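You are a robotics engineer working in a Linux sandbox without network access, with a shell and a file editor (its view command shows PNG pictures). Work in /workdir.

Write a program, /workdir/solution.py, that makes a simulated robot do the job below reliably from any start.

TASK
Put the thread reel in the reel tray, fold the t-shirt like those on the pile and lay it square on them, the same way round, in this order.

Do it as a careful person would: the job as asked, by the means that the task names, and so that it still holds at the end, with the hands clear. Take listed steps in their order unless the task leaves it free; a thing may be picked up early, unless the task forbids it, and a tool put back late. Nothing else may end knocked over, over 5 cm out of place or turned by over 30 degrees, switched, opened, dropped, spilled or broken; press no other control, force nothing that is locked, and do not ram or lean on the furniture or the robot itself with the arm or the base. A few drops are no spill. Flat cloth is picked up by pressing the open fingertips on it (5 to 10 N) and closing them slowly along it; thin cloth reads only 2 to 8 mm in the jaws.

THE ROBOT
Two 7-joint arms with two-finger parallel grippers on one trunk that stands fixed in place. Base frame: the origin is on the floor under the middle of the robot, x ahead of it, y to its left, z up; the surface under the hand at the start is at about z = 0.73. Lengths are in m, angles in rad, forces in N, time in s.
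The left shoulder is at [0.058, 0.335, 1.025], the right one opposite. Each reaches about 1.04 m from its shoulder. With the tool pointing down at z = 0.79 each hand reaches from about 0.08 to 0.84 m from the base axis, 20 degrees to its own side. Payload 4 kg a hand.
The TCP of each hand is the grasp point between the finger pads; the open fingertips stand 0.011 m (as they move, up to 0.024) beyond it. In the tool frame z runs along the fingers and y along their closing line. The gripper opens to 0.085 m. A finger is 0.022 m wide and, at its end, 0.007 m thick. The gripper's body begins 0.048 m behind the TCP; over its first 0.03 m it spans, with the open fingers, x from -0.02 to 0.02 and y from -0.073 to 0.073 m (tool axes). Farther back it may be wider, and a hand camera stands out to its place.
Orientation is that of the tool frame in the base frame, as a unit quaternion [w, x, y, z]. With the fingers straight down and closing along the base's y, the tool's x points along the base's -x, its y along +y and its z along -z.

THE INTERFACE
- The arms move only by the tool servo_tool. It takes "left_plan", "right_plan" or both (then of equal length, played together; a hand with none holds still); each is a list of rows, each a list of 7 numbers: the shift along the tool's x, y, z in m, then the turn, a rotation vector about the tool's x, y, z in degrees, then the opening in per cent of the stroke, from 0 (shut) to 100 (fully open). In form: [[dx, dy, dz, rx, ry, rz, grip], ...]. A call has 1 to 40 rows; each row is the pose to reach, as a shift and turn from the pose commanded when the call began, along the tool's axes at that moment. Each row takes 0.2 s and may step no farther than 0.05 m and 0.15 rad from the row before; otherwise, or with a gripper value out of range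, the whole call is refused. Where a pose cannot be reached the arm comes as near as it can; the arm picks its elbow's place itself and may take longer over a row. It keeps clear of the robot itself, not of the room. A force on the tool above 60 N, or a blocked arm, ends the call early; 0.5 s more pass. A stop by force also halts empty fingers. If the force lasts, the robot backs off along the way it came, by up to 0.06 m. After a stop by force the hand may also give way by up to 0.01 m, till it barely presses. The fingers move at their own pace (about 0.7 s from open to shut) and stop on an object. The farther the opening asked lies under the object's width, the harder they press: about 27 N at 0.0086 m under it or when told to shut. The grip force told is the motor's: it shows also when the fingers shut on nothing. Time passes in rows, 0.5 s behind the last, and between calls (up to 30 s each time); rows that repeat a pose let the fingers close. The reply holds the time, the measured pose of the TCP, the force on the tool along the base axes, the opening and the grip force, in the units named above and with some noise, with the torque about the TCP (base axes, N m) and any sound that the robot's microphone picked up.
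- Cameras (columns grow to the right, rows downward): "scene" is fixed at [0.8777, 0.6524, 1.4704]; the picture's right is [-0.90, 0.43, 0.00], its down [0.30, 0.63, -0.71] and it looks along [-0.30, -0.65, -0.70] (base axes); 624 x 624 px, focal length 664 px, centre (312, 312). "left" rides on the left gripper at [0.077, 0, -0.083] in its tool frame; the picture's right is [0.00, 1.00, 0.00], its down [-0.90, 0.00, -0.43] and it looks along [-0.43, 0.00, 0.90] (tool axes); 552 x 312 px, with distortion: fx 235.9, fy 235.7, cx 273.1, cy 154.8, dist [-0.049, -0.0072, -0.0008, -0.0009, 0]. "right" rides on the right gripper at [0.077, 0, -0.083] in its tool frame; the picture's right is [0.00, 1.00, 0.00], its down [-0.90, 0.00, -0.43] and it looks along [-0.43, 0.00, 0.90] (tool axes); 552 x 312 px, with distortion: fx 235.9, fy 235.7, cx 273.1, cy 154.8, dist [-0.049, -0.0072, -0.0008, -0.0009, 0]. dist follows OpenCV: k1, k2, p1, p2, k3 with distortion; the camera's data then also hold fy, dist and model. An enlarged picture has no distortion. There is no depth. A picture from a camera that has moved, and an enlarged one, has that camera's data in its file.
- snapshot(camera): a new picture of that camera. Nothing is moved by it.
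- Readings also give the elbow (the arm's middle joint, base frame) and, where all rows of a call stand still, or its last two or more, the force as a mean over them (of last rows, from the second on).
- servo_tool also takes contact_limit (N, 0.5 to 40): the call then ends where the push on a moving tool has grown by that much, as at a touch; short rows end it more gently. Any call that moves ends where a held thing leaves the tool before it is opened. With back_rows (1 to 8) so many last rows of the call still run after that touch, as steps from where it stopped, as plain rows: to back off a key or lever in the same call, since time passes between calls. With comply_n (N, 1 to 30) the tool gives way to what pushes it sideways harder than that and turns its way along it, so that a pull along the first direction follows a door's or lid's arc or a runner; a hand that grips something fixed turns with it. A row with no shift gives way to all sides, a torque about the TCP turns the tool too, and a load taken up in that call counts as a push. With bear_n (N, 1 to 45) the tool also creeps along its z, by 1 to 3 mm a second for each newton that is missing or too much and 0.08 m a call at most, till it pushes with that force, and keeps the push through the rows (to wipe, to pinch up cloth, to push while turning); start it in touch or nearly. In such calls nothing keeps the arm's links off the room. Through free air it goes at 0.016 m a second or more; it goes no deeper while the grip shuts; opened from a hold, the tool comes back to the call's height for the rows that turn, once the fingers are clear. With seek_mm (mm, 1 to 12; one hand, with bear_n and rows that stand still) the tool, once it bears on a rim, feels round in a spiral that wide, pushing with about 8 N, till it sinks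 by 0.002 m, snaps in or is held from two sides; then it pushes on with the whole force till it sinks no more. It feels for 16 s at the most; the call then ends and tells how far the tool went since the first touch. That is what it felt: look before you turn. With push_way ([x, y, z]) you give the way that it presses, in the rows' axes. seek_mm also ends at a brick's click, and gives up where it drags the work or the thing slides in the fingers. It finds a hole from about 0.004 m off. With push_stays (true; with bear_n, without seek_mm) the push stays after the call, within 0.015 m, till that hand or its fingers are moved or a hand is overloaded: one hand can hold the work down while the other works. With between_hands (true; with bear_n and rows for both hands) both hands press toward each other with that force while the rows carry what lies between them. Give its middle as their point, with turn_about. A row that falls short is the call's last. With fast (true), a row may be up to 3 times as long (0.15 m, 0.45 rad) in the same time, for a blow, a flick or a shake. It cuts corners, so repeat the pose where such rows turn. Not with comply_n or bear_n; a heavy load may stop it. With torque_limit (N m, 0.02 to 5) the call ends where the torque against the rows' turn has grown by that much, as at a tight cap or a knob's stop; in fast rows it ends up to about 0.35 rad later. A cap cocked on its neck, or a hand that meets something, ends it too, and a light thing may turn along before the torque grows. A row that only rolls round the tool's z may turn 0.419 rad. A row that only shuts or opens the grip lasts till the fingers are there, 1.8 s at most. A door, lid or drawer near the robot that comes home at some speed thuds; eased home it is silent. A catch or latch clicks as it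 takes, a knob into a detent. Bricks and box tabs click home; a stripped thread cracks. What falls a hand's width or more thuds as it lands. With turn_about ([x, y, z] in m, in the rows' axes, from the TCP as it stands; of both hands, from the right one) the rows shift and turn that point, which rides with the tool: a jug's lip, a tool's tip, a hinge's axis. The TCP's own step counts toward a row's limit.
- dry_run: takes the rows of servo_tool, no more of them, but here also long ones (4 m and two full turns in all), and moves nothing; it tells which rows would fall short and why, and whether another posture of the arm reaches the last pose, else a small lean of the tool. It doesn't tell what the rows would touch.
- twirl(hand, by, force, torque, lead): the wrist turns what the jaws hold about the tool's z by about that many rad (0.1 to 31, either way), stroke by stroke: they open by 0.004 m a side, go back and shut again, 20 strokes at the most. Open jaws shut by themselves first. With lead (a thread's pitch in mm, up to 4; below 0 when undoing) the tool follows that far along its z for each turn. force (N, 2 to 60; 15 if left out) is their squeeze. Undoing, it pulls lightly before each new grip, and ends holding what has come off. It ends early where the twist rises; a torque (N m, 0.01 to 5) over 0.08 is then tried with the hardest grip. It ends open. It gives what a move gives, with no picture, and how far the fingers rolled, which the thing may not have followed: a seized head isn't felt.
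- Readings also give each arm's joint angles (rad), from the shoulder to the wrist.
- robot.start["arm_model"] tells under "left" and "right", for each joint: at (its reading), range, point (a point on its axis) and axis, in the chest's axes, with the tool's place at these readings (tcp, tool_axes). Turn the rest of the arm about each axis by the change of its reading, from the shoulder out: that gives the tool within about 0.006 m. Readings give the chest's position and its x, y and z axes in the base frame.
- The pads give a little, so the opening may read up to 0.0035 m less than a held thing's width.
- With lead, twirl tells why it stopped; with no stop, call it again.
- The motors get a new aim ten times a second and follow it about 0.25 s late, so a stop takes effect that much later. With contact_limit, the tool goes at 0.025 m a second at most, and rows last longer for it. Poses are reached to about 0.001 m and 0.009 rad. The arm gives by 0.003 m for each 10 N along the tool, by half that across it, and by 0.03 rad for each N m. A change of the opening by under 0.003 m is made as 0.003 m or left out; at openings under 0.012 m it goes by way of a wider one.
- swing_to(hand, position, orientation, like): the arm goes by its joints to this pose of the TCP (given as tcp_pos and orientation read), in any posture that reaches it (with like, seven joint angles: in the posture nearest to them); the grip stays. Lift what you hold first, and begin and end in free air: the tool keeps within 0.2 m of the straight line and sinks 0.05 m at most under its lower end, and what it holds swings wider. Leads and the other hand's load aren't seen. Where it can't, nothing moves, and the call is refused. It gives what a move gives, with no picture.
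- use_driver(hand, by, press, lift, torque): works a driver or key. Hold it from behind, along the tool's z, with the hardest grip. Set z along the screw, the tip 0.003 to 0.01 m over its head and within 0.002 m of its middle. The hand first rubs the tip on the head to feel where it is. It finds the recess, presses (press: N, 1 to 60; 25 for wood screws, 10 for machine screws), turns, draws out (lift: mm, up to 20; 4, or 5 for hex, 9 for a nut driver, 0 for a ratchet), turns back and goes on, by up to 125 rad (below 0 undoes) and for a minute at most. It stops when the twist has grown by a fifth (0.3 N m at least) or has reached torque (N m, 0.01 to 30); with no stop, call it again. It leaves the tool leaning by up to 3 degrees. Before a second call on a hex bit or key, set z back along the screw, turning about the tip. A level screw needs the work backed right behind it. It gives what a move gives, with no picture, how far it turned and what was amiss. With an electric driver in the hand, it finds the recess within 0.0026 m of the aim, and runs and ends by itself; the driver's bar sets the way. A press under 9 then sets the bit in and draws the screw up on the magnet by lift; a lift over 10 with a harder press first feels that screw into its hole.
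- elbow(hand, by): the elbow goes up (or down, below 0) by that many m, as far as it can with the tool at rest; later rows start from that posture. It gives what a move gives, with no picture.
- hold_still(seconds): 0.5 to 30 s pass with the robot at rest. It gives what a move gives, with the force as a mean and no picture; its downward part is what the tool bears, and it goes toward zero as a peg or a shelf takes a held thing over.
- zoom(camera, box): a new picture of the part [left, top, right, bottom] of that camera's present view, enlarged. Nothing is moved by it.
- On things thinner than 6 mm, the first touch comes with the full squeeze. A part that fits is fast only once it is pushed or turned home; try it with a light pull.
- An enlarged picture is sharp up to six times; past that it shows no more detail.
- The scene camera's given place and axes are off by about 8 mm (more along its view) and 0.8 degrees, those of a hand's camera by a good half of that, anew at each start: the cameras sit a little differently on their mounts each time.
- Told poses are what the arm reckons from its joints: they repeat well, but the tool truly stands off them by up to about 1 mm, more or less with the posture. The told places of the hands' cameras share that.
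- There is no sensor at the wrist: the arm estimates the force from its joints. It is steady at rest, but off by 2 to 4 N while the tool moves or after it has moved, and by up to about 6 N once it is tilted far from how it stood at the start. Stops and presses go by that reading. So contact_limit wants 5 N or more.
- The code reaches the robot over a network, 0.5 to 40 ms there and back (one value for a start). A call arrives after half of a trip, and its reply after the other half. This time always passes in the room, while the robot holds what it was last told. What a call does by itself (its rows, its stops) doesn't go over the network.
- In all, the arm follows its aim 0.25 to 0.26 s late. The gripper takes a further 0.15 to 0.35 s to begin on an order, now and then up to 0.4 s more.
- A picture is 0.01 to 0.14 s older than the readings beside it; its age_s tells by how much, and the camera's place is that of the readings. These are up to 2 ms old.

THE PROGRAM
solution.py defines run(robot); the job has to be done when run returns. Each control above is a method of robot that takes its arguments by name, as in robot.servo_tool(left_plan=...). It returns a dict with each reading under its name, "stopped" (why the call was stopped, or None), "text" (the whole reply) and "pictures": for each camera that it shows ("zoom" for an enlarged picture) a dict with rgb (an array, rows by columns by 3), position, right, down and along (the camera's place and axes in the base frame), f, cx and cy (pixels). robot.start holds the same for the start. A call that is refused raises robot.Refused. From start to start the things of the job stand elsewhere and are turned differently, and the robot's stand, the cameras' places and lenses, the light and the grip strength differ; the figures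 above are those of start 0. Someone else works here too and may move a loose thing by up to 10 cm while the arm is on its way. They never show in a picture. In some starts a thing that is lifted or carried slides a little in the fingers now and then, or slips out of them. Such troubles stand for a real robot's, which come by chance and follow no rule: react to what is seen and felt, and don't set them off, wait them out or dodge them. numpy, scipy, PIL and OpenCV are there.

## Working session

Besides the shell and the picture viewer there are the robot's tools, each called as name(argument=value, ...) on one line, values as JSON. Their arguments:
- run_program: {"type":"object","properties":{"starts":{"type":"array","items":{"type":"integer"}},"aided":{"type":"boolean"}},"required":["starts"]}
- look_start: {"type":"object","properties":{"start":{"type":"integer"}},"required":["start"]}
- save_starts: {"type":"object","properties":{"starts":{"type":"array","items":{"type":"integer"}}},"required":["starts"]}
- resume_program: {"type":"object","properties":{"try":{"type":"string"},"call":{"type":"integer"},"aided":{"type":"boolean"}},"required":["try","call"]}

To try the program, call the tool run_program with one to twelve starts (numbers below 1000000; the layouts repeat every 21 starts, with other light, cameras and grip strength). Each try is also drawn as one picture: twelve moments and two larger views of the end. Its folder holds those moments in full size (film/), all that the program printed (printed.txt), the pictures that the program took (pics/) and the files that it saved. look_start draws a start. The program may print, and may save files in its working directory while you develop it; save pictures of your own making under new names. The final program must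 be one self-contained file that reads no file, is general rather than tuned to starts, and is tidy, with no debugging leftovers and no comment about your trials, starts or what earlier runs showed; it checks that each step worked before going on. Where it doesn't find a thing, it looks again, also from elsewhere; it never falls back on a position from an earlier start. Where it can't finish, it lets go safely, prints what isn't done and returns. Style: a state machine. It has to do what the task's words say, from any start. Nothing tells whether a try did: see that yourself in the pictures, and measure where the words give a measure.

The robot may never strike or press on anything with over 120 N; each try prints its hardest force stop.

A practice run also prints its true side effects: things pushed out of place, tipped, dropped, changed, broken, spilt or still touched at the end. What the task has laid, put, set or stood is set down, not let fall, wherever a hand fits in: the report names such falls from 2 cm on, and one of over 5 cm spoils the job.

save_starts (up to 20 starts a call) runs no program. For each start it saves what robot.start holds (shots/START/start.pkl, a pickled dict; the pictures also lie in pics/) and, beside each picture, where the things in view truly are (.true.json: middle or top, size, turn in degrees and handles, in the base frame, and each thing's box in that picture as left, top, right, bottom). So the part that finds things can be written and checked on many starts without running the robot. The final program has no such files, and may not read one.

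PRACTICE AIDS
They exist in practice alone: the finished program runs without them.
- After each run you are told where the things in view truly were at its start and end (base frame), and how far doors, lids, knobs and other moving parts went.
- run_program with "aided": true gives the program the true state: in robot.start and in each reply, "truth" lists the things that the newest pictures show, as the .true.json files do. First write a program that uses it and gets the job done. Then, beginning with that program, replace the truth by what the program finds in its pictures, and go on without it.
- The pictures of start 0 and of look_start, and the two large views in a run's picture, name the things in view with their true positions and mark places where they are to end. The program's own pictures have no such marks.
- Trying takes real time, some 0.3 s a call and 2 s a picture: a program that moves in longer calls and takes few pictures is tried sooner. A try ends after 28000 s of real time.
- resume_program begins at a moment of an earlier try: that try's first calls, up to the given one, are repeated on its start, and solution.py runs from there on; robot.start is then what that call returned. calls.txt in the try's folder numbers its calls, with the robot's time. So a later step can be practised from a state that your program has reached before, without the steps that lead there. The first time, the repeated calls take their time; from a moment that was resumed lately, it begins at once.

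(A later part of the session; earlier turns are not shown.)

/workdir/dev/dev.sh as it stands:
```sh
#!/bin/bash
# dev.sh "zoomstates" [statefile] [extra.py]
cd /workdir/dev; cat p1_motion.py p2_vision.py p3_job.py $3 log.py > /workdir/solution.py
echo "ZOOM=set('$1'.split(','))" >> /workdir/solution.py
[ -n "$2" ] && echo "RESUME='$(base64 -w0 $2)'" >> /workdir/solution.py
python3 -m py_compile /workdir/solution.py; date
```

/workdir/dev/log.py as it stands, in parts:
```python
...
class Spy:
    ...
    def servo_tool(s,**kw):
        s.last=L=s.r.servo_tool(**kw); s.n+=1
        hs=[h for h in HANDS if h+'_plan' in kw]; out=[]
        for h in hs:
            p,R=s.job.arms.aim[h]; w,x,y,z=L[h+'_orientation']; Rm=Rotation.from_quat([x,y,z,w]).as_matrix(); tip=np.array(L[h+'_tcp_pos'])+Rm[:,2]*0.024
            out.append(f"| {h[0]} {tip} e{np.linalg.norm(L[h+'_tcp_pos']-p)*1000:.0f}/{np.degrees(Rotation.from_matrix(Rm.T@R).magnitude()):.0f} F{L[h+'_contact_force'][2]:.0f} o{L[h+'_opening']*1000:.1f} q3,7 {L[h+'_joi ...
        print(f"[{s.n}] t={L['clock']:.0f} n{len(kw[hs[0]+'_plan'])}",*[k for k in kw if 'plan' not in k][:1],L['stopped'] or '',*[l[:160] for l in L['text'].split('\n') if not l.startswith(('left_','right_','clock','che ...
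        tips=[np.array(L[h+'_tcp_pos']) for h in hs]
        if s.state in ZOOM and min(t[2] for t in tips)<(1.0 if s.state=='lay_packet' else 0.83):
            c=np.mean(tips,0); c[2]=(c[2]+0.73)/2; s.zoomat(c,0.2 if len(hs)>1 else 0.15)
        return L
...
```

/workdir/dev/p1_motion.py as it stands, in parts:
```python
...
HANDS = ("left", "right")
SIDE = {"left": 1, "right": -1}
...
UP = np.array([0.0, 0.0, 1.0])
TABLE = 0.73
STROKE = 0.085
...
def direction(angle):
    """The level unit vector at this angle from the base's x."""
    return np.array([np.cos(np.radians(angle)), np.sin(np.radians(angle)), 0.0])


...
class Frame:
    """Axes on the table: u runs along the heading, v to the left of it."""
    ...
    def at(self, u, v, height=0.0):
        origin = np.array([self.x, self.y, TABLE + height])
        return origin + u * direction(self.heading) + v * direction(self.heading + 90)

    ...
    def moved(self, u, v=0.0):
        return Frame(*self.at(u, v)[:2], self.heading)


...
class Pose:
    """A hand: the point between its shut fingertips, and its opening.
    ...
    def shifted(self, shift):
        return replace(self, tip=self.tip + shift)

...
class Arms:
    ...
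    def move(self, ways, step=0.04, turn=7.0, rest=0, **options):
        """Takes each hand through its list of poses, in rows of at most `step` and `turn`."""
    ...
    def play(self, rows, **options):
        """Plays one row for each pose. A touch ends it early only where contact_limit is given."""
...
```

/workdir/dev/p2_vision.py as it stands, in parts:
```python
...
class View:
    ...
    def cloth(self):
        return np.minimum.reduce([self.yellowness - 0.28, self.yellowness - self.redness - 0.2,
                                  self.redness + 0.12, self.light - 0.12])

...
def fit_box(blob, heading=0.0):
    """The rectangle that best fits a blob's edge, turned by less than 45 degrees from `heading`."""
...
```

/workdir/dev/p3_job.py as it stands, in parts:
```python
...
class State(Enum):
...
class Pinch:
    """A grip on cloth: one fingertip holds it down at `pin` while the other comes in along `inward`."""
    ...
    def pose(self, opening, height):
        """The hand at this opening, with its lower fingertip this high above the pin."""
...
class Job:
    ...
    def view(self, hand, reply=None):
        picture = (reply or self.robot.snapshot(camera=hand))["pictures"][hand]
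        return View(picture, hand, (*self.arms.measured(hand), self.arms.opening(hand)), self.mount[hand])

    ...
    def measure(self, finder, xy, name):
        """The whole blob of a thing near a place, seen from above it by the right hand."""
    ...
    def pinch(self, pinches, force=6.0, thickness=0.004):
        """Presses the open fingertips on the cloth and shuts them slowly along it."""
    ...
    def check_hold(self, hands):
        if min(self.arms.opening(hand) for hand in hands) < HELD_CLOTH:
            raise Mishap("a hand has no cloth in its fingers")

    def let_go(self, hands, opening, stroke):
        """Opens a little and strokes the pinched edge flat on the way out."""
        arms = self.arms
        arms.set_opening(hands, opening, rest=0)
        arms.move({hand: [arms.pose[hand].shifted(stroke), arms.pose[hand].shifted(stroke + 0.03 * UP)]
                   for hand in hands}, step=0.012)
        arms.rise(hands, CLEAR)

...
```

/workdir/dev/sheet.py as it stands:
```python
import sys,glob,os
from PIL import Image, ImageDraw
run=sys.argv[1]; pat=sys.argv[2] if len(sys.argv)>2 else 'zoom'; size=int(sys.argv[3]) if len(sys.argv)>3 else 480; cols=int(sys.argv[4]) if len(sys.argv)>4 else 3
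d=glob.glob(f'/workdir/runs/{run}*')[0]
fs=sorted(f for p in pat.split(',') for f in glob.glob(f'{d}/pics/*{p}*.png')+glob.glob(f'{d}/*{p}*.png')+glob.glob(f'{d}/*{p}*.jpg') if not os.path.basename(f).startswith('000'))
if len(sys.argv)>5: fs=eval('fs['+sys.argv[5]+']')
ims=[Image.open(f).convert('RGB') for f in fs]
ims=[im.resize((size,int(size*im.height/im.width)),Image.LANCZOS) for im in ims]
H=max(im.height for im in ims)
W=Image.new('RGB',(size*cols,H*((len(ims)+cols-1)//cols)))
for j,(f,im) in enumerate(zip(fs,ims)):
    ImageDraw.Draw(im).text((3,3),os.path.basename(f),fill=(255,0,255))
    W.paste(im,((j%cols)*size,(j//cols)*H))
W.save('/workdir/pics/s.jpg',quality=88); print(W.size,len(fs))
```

View /workdir/pics/s.jpg

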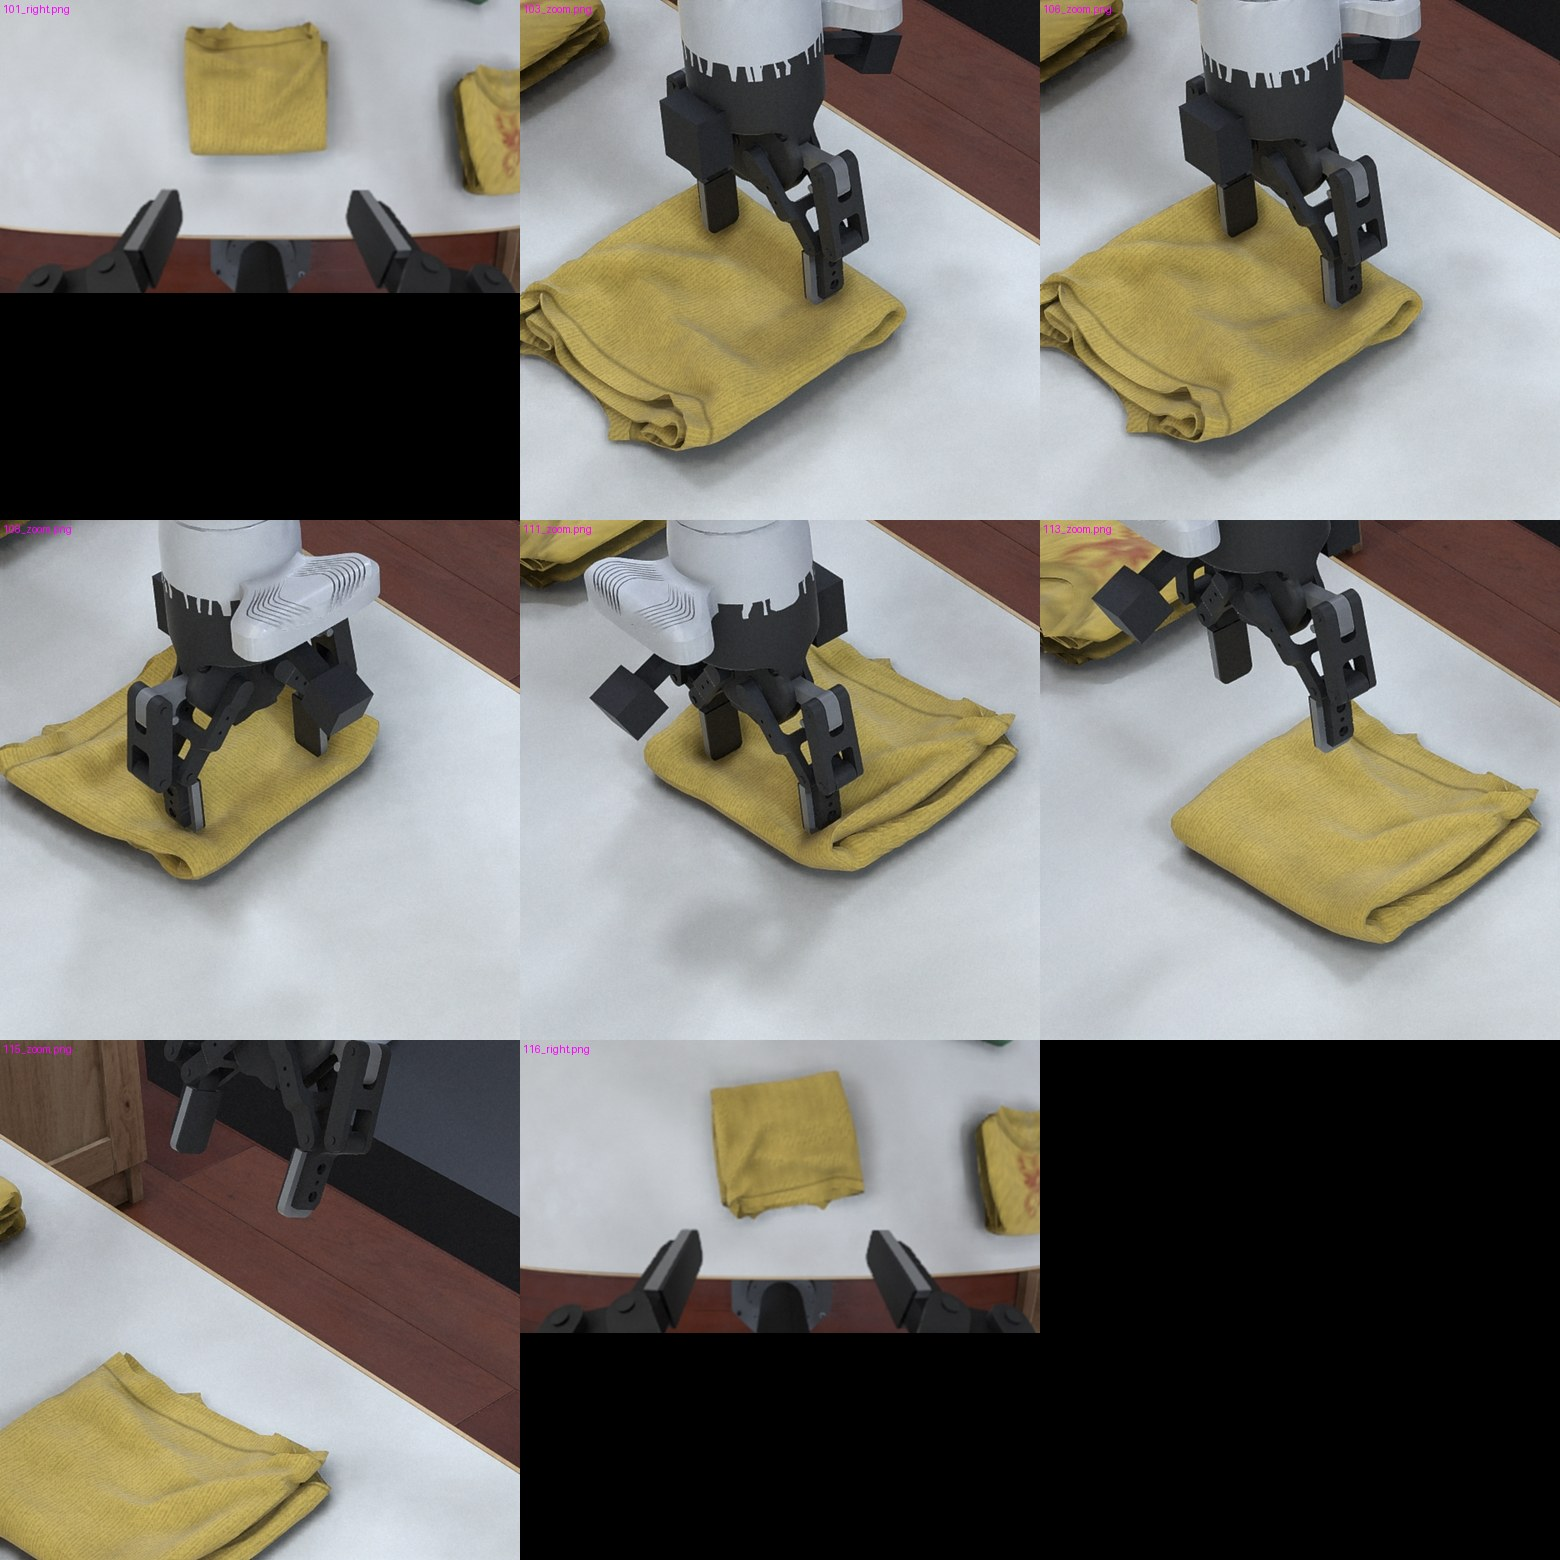

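```bash
cd /workdir; cat > dev/x1.py <<'E'

def find_packet_near(expected):
    def find_packet(view):
        blobs = [blob for blob in view.blobs(view.cloth(), 0.015) if blob.area > 0.01]
        return min(blobs, key=lambda blob: np.linalg.norm(blob.centre - expected), default=None)
    return find_packet

def lay_packet(self):
    arms, hand = self.arms, "right"
    box = self.packet; start = box.frame
    def pressing(share, height):
        frame = Frame(start.x - 0.02*share, start.y, start.heading - 189 * share)
        return Pose(frame.at(0.03 - box.length / 2, 0, height - 0.0123), frame.heading, np.zeros(3), STROKE)
    self.robot.state = ''
    arms.move({hand: [pressing(0, 0.12)]}, turn=8)
    arms.move({hand: [pressing(0, 0.014)]})
    arms.play({hand: [arms.pose[hand]] * 5}, bear_n=4)
    h = arms.pose[hand].tip[2] - TABLE + 0.0123
    arms.play({hand: [pressing(s, h) for s in np.linspace(0, 1, 28)[1:]]}, bear_n=4)
    box = fit_box(self.measure(find_packet_near(box.centre), box.centre - [0.02, 0], "packet"))
    print('   packet', box)
    self.robot.state = 'lay_packet'
    inset, across, hang = 0.026, 0.055, 0.15

    def held(hand, frame, u, height, pitch, yaw):
        lean = pitch * direction(frame.heading) - 9 * SIDE[hand] * direction(frame.heading + 90)
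        return Pose(frame.at(u, across * SIDE[hand], height), frame.heading + yaw * SIDE[hand], lean, 0.0)

    grip = box.frame.moved(box.length / 2 - inset)
    arms.move({hand: [replace(held(hand, grip, 0, 0.16, -15, 255), opening=0.045).shifted(0.1 * direction(90 * SIDE[hand]))] for hand in HANDS})
    starts = {hand: held(hand, grip, 0, 0.0, -15, 255) for hand in HANDS}
    self.pinch({hand: Pinch(pose.tip, -direction(grip.heading), pose.yaw, pose.lean, 0.045) for hand, pose in starts.items()}, thickness=0.007)
    arms.move({hand: [held(hand, grip, -0.1 * (1 - direction(a)[0]), 0.006 + 0.16 * direction(a)[1], -15 + a / 3, 255) for a in (10, 30, 50, 70, 90)]
               + [held(hand, grip, -0.1, 0.215, 20, 250)] for hand in HANDS}, step=0.02)
    self.check_hold(HANDS)
    pile = self.pile.frame.moved(0.005)
    far, near = 0.08, -0.058
    arms.move({hand: [held(hand, pile, far, 0.04 + hang + 0.025, 28, 245)] for hand in HANDS}, step=0.02, rest=2)
    self.check_hold(HANDS)
    def arc(angles):
        arms.move({hand: [held(hand, pile, far + (near - far) * direction(a)[1], 0.055 + (hang - 0.015) * direction(a)[0], 28, 245) for a in angles] for hand in HANDS}, step=0.015)
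    arc((0, 15, 30, 45)); arc((60, 75, 90))
    self.let_go(HANDS, 0.025, -0.025 * direction(pile.heading) + 0.008 * UP)
    return State.CHECK_PILE
Job.lay_packet = lay_packet
E
sed -i "s/s.zoomat(c,0.2 if len(hs)>1 else 0.15)/s.zoomat(c,0.17 if len(hs)>1 else 0.15)/" dev/log.py
dev/dev.sh lay_packet /workdir/runs/008_start2/state_082_lay_packet.pkl x1.py
```

```text
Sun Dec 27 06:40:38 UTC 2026
```

resume_program(try="008_start2", call=82, aided=true)

```text
start 2: the program ran to its end; ended at 185 s after 32 calls; force stops 0; side effects: none; picture: runs/010_start2/film.png
truly, at the start (base frame, m): thread reel middle [0.719, 0.209, 0.751], turned -9.0 degrees; reel tray top [0.732, -0.276, 0.734], turned -101.0 degrees; yellow t-shirt middle [0.567, 0.022, 0.732], its own corners (two of the hem, then the upper outer ends) [[0.39, -0.119, 0.732], [0.38, 0.15, 0.735], [0.647, 0.234, 0.733], [0.662, -0.184, 0.733]], the middle of its top edge [0.727, 0.028, 0.732], 100% lying open; folded yellow t-shirt middle [0.495, -0.325, 0.76], turned -85.0 degrees; folded yellow t-shirt middle [0.495, -0.331, 0.74], turned -88.0 degrees; reel tray middle [0.732, -0.276, 0.741], turned -101.0 degrees
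truly, at the end (base frame, m): thread reel middle [0.731, -0.276, 0.755], turned -45.0 degrees; reel tray top [0.732, -0.276, 0.734], turned -101.0 degrees; yellow t-shirt middle [0.476, -0.325, 0.782], its own corners (two of the hem, then the upper outer ends) [[0.539, -0.239, 0.747], [0.546, -0.402, 0.773], [0.492, -0.301, 0.775], [0.514, -0.324, 0.775]], the middle of its top edge [0.569, -0.331, 0.772], 33% lying open; folded yellow t-shirt middle [0.495, -0.325, 0.76], turned -85.0 degrees; folded yellow t-shirt middle [0.495, -0.331, 0.74], turned -88.0 degrees; reel tray middle [0.732, -0.276, 0.741], turned -101.0 degrees
0.565, -0.237, 0.789], [0.583, -0.393, 0.797], [0.571, -0.296, 0.85], [0.575, -0.321, 0.833]] neck [0.608, -0.316, 0.792] top 0.96 corners [[0.618, -0.222], [0.544, -0.242], [0.565, -0.413], [0.611, -0.4]] {'lies_open': 0.13}
[20] t=170 n11  | l [ 0.475 -0.271  0.879] e2/0 F-0 o4.8 q3,7 -0.2,-2.7 | r [ 0.48 -0.38  0.88] e1/0 F1 o6.0 q3,7 -0.8,-0.6
      T own [[0.536, -0.233, 0.748], [0.552, -0.399, 0.773], [0.496, -0.301, 0.789], [0.515, -0.322, 0.777]] neck [0.577, -0.325, 0.772] top 0.896 corners [[0.567, -0.404], [0.562, -0.229], [0.481, -0.238], [0.476, -0.411]] {'lies_open': 0.23}
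[22] t=172 n9  | l [ 0.435 -0.273  0.786] e1/0 F-1 o4.8 q3,7 -0.1,-2.9 | r [ 0.439 -0.382  0.787] e2/1 F6 o6.0 q3,7 -0.7,-0.5
      T own [[0.538, -0.239, 0.748], [0.546, -0.402, 0.773], [0.492, -0.301, 0.775], [0.514, -0.324, 0.775]] neck [0.569, -0.331, 0.772] top 0.808 corners [[0.556, -0.41], [0.56, -0.234], [0.424, -0.251], [0.428, -0.415]] {'lies_open': 0.3}
[24] t=175 n1  | l [ 0.435 -0.274  0.786] e2/0 F0 o24.8 q3,7 -0.1,-2.9 | r [ 0.439 -0.381  0.787] e3/0 F2 o25.2 q3,7 -0.7,-0.5
      T own [[0.539, -0.239, 0.747], [0.546, -0.402, 0.773], [0.492, -0.301, 0.775], [0.514, -0.324, 0.775]] neck [0.57, -0.331, 0.772] top 0.812 corners [[0.556, -0.409], [0.561, -0.234], [0.419, -0.253], [0.425, -0.415]] {'lies_open': 0.31}
[26] t=177 n6  | l [ 0.41  -0.271  0.821] e4/1 F-2 o24.8 q3,7 -0.0,-2.8 | r [ 0.415 -0.387  0.824] e3/0 F1 o25.2 q3,7 -0.8,-0.5
      T own [[0.539, -0.239, 0.747], [0.546, -0.402, 0.773], [0.492, -0.301, 0.775], [0.514, -0.324, 0.775]] neck [0.569, -0.331, 0.772] top 0.812 corners [[0.56, -0.233], [0.414, -0.249], [0.418, -0.413], [0.556, -0.409]] {'lies_open': 0.33}
[28] t=178 n1  | l [ 0.411 -0.272  0.84 ] e1/0 F-1 o24.8 q3,7 -0.0,-2.8 | r [ 0.415 -0.386  0.841] e2/0 F1 o25.2 q3,7 -0.8,-0.5
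      T own [[0.539, -0.239, 0.747], [0.546, -0.402, 0.773], [0.492, -0.301, 0.775], [0.514, -0.324, 0.775]] neck [0.569, -0.331, 0.772] top 0.812 corners [[0.56, -0.233], [0.414, -0.249], [0.418, -0.413], [0.556, -0.409]] {'lies_open': 0.33}
== check_pile after call 29
[30] t=182 n17  | l [0.425 0.37  0.978] e3/0 F-3 o85.2 q3,7 0.5,0.1
[31] t=185 n11  | r [ 0.397 -0.327  0.941] e2/0 F1 o84.8 q3,7 -2.2,-0.3
[32] snap right
      T own [[0.539, -0.239, 0.747], [0.546, -0.402, 0.773], [0.492, -0.301, 0.775], [0.514, -0.324, 0.775]] neck [0.569, -0.331, 0.772] top 0.812 corners [[0.56, -0.233], [0.414, -0.249], [0.418, -0.413], [0.556, -0.409]] {'lies_open': 0.33}
```

```bash
cd /workdir; head -28 runs/010_start2/printed.txt | cut -c1-260; python3 dev/sheet.py 010_start2 zoom,right 420 4 '1:'
```

```text
== lay_packet after call 0
[1] t=133 n23  | r [0.493 0.011 0.838] e1/0 F1 o84.8 q3,7 -1.3,1.8
[2] t=134 n3  | r [0.493 0.011 0.732] e1/0 F1 o85.2 q3,7 -1.2,1.7
[3] t=136 n5 bear_n  | r [0.494 0.011 0.729] e3/0 F2 o85.2 q3,7 -1.2,1.7
[4] t=141 n27 bear_n  | r [0.573 0.007 0.725] e4/0 F5 o85.2 q3,7 -0.6,-1.1
[5] t=142 n3  | r [0.572 0.006 0.838] e2/0 F1 o84.8 q3,7 -0.6,-1.0
[6] t=144 n5  | r [0.429 0.014 0.9  ] e1/0 F2 o84.8 q3,7 -0.5,-1.7
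[7] snap right
   packet Box(frame=Frame(x=np.float64(0.5270209153203781), y=np.float64(0.0084741371794706), heading=np.float64(-1.598607203992469)), length=np.float64(0.1633400822221186), width=np.float64(0.1773367581717151))
[8] t=148 n13  | l [0.583 0.161 0.889] e2/0 F1 o44.8 q3,7 -0.5,-1.7 | r [ 0.581 -0.147  0.891] e1/0 F0 o45.2 q3,7 -0.4,-1.7
      T own [[0.446, 0.068, 0.736], [0.442, -0.048, 0.734], [0.524, 0.051, 0.743], [0.522, -0.012, 0.736]] neck [0.447, 0.022, 0.732] top 0.761 corners [[0.606, 0.087], [0.443, 0.086], [0.444, -0.075], [0.6, -0.073]] {'lies_open': 0.31}
[10] t=150 n6  | l [0.604 0.054 0.743] e1/0 F1 o44.8 q3,7 -0.4,-1.7 | r [ 0.602 -0.042  0.743] e1/0 F2 o45.2 q3,7 -0.4,-1.8
      T own [[0.446, 0.068, 0.736], [0.442, -0.048, 0.734], [0.525, 0.051, 0.743], [0.522, -0.012, 0.736]] neck [0.448, 0.022, 0.732] top 0.76 corners [[0.608, 0.086], [0.443, 0.086], [0.444, -0.075], [0.601, -0.074]] {'lies_open': 0.31}
[12] t=152 n7 bear_n  | l [0.601 0.053 0.736] e8/0 F3 o44.8 q3,7 -0.4,-1.7 | r [ 0.6   -0.041  0.735] e8/0 F3 o45.6 q3,7 -0.4,-1.8
      T own [[0.446, 0.068, 0.736], [0.442, -0.048, 0.734], [0.524, 0.051, 0.743], [0.522, -0.012, 0.736]] neck [0.448, 0.022, 0.732] top 0.761 corners [[0.606, 0.085], [0.443, 0.086], [0.444, -0.075], [0.6, -0.072]] {'lies_open': 0.31}
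[14] t=159 n10 bear_n  | l [0.586 0.057 0.74 ] e5/1 F6 o6.4 q3,7 -0.5,-1.8 | r [ 0.584 -0.044  0.738] e5/0 F7 o6.8 q3,7 -0.4,-1.8
      T own [[0.447, 0.07, 0.735], [0.444, -0.05, 0.735], [0.523, 0.05, 0.742], [0.521, -0.013, 0.736]] neck [0.448, 0.021, 0.732] top 0.761 corners [[0.603, 0.089], [0.444, 0.088], [0.447, -0.077], [0.596, -0.073]] {'lies_open': 0.28}
[16] t=163 n16  | l [0.483 0.064 0.941] e5/1 F0 o5.2 q3,7 -0.4,-2.1 | r [ 0.479 -0.044  0.941] e5/0 F0 o6.0 q3,7 -0.3,-2.2
      T own [[0.466, 0.084, 0.787], [0.473, -0.056, 0.793], [0.48, 0.04, 0.852], [0.48, -0.002, 0.839]] neck [0.503, 0.012, 0.785] top 0.956 corners [[0.515, 0.105], [0.446, 0.084], [0.45, -0.076], [0.497, -0.071]] {'lies_open': 0.12}
[18] t=167 n20  | l [ 0.572 -0.266  0.943] e2/0 F-2 o5.2 q3,7 -0.2,-2.4 | r [ 0.577 -0.374  0.945] e2/1 F1 o6.0 q3,7 -0.6,-0.8
      T own [[0.565, -0.237, 0.789], [0.583, -0.393, 0.797], [0.571, -0.296, 0.85], [0.575, -0.321, 0.833]] neck [0.608, -0.316, 0.792] top 0.96 corners [[0.618, -0.222], [0.544, -0.242], [0.565, -0.413], [0.611, -0.4]] {'lies_open': 0.13}
[20] t=170 n11  | l [ 0.475 -0.271  0.879] e2/0 F-0 o4.8 q3,7 -0.2,-2.7 | r [ 0.48 -0.38  0.88] e1/0 F1 o6.0 q3,7 -0.8,-0.6
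      T own [[0.536, -0.233, 0.748], [0.552, -0.399, 0.773], [0.496, -0.301, 0.789], [0.515, -0.322, 0.777]] neck [0.577, -0.325, 0.772] top 0.896 corners [[0.567, -0.404], [0.562, -0.229], [0.481, -0.238], [0.476, -0.411]] {'lies_open': 0.23}
[22] t=172 n9  | l [ 0.435 -0.273  0.786] e1/0 F-1 o4.8 q3,7 -0.1,-2.9 | r [ 0.439 -0.382  0.787] e2/1 F6 o6.0 q3,7 -0.7,-0.5
      T own [[0.538, -0.239, 0.748], [0.546, -0.402, 0.773], [0.492, -0.301, 0.775], [0.514, -0.324, 0.775]] neck [0.569, -0.331, 0.772] top 0.808 corners [[0.556, -0.41], [0.56, -0.234], [0.424, -0.251], [0.428, -0.415]] {'lies_open': 0.3}
[24] t=175 n1  | l [ 0.435 -0.274  0.786] e2/0 F0 o24.8 q3,7 -0.1,-2.9 | r [ 0.439 -0.381  0.787] e3/0 F2 o25.2 q3,7 -0.7,-0.5
      T own [[0.539, -0.239, 0.747], [0.546, -0.402, 0.773], [0.492, -0.301, 0.775], [0.514, -0.324, 0.775]] neck [0.57, -0.331, 0.772] top 0.812 corners [[0.556, -0.409], [0.561, -0.234], [0.419, -0.253], [0.425, -0.415]] {'lies_open': 0.31}
[26] t=177 n6  | l [ 0.41  -0.271  0.821] e4/1 F-2 o24.8 q3,7 -0.0,-2.8 | r [ 0.415 -0.387  0.824] e3/0 F1 o25.2 q3,7 -0.8,-0.5
(1680, 1680) 13
```

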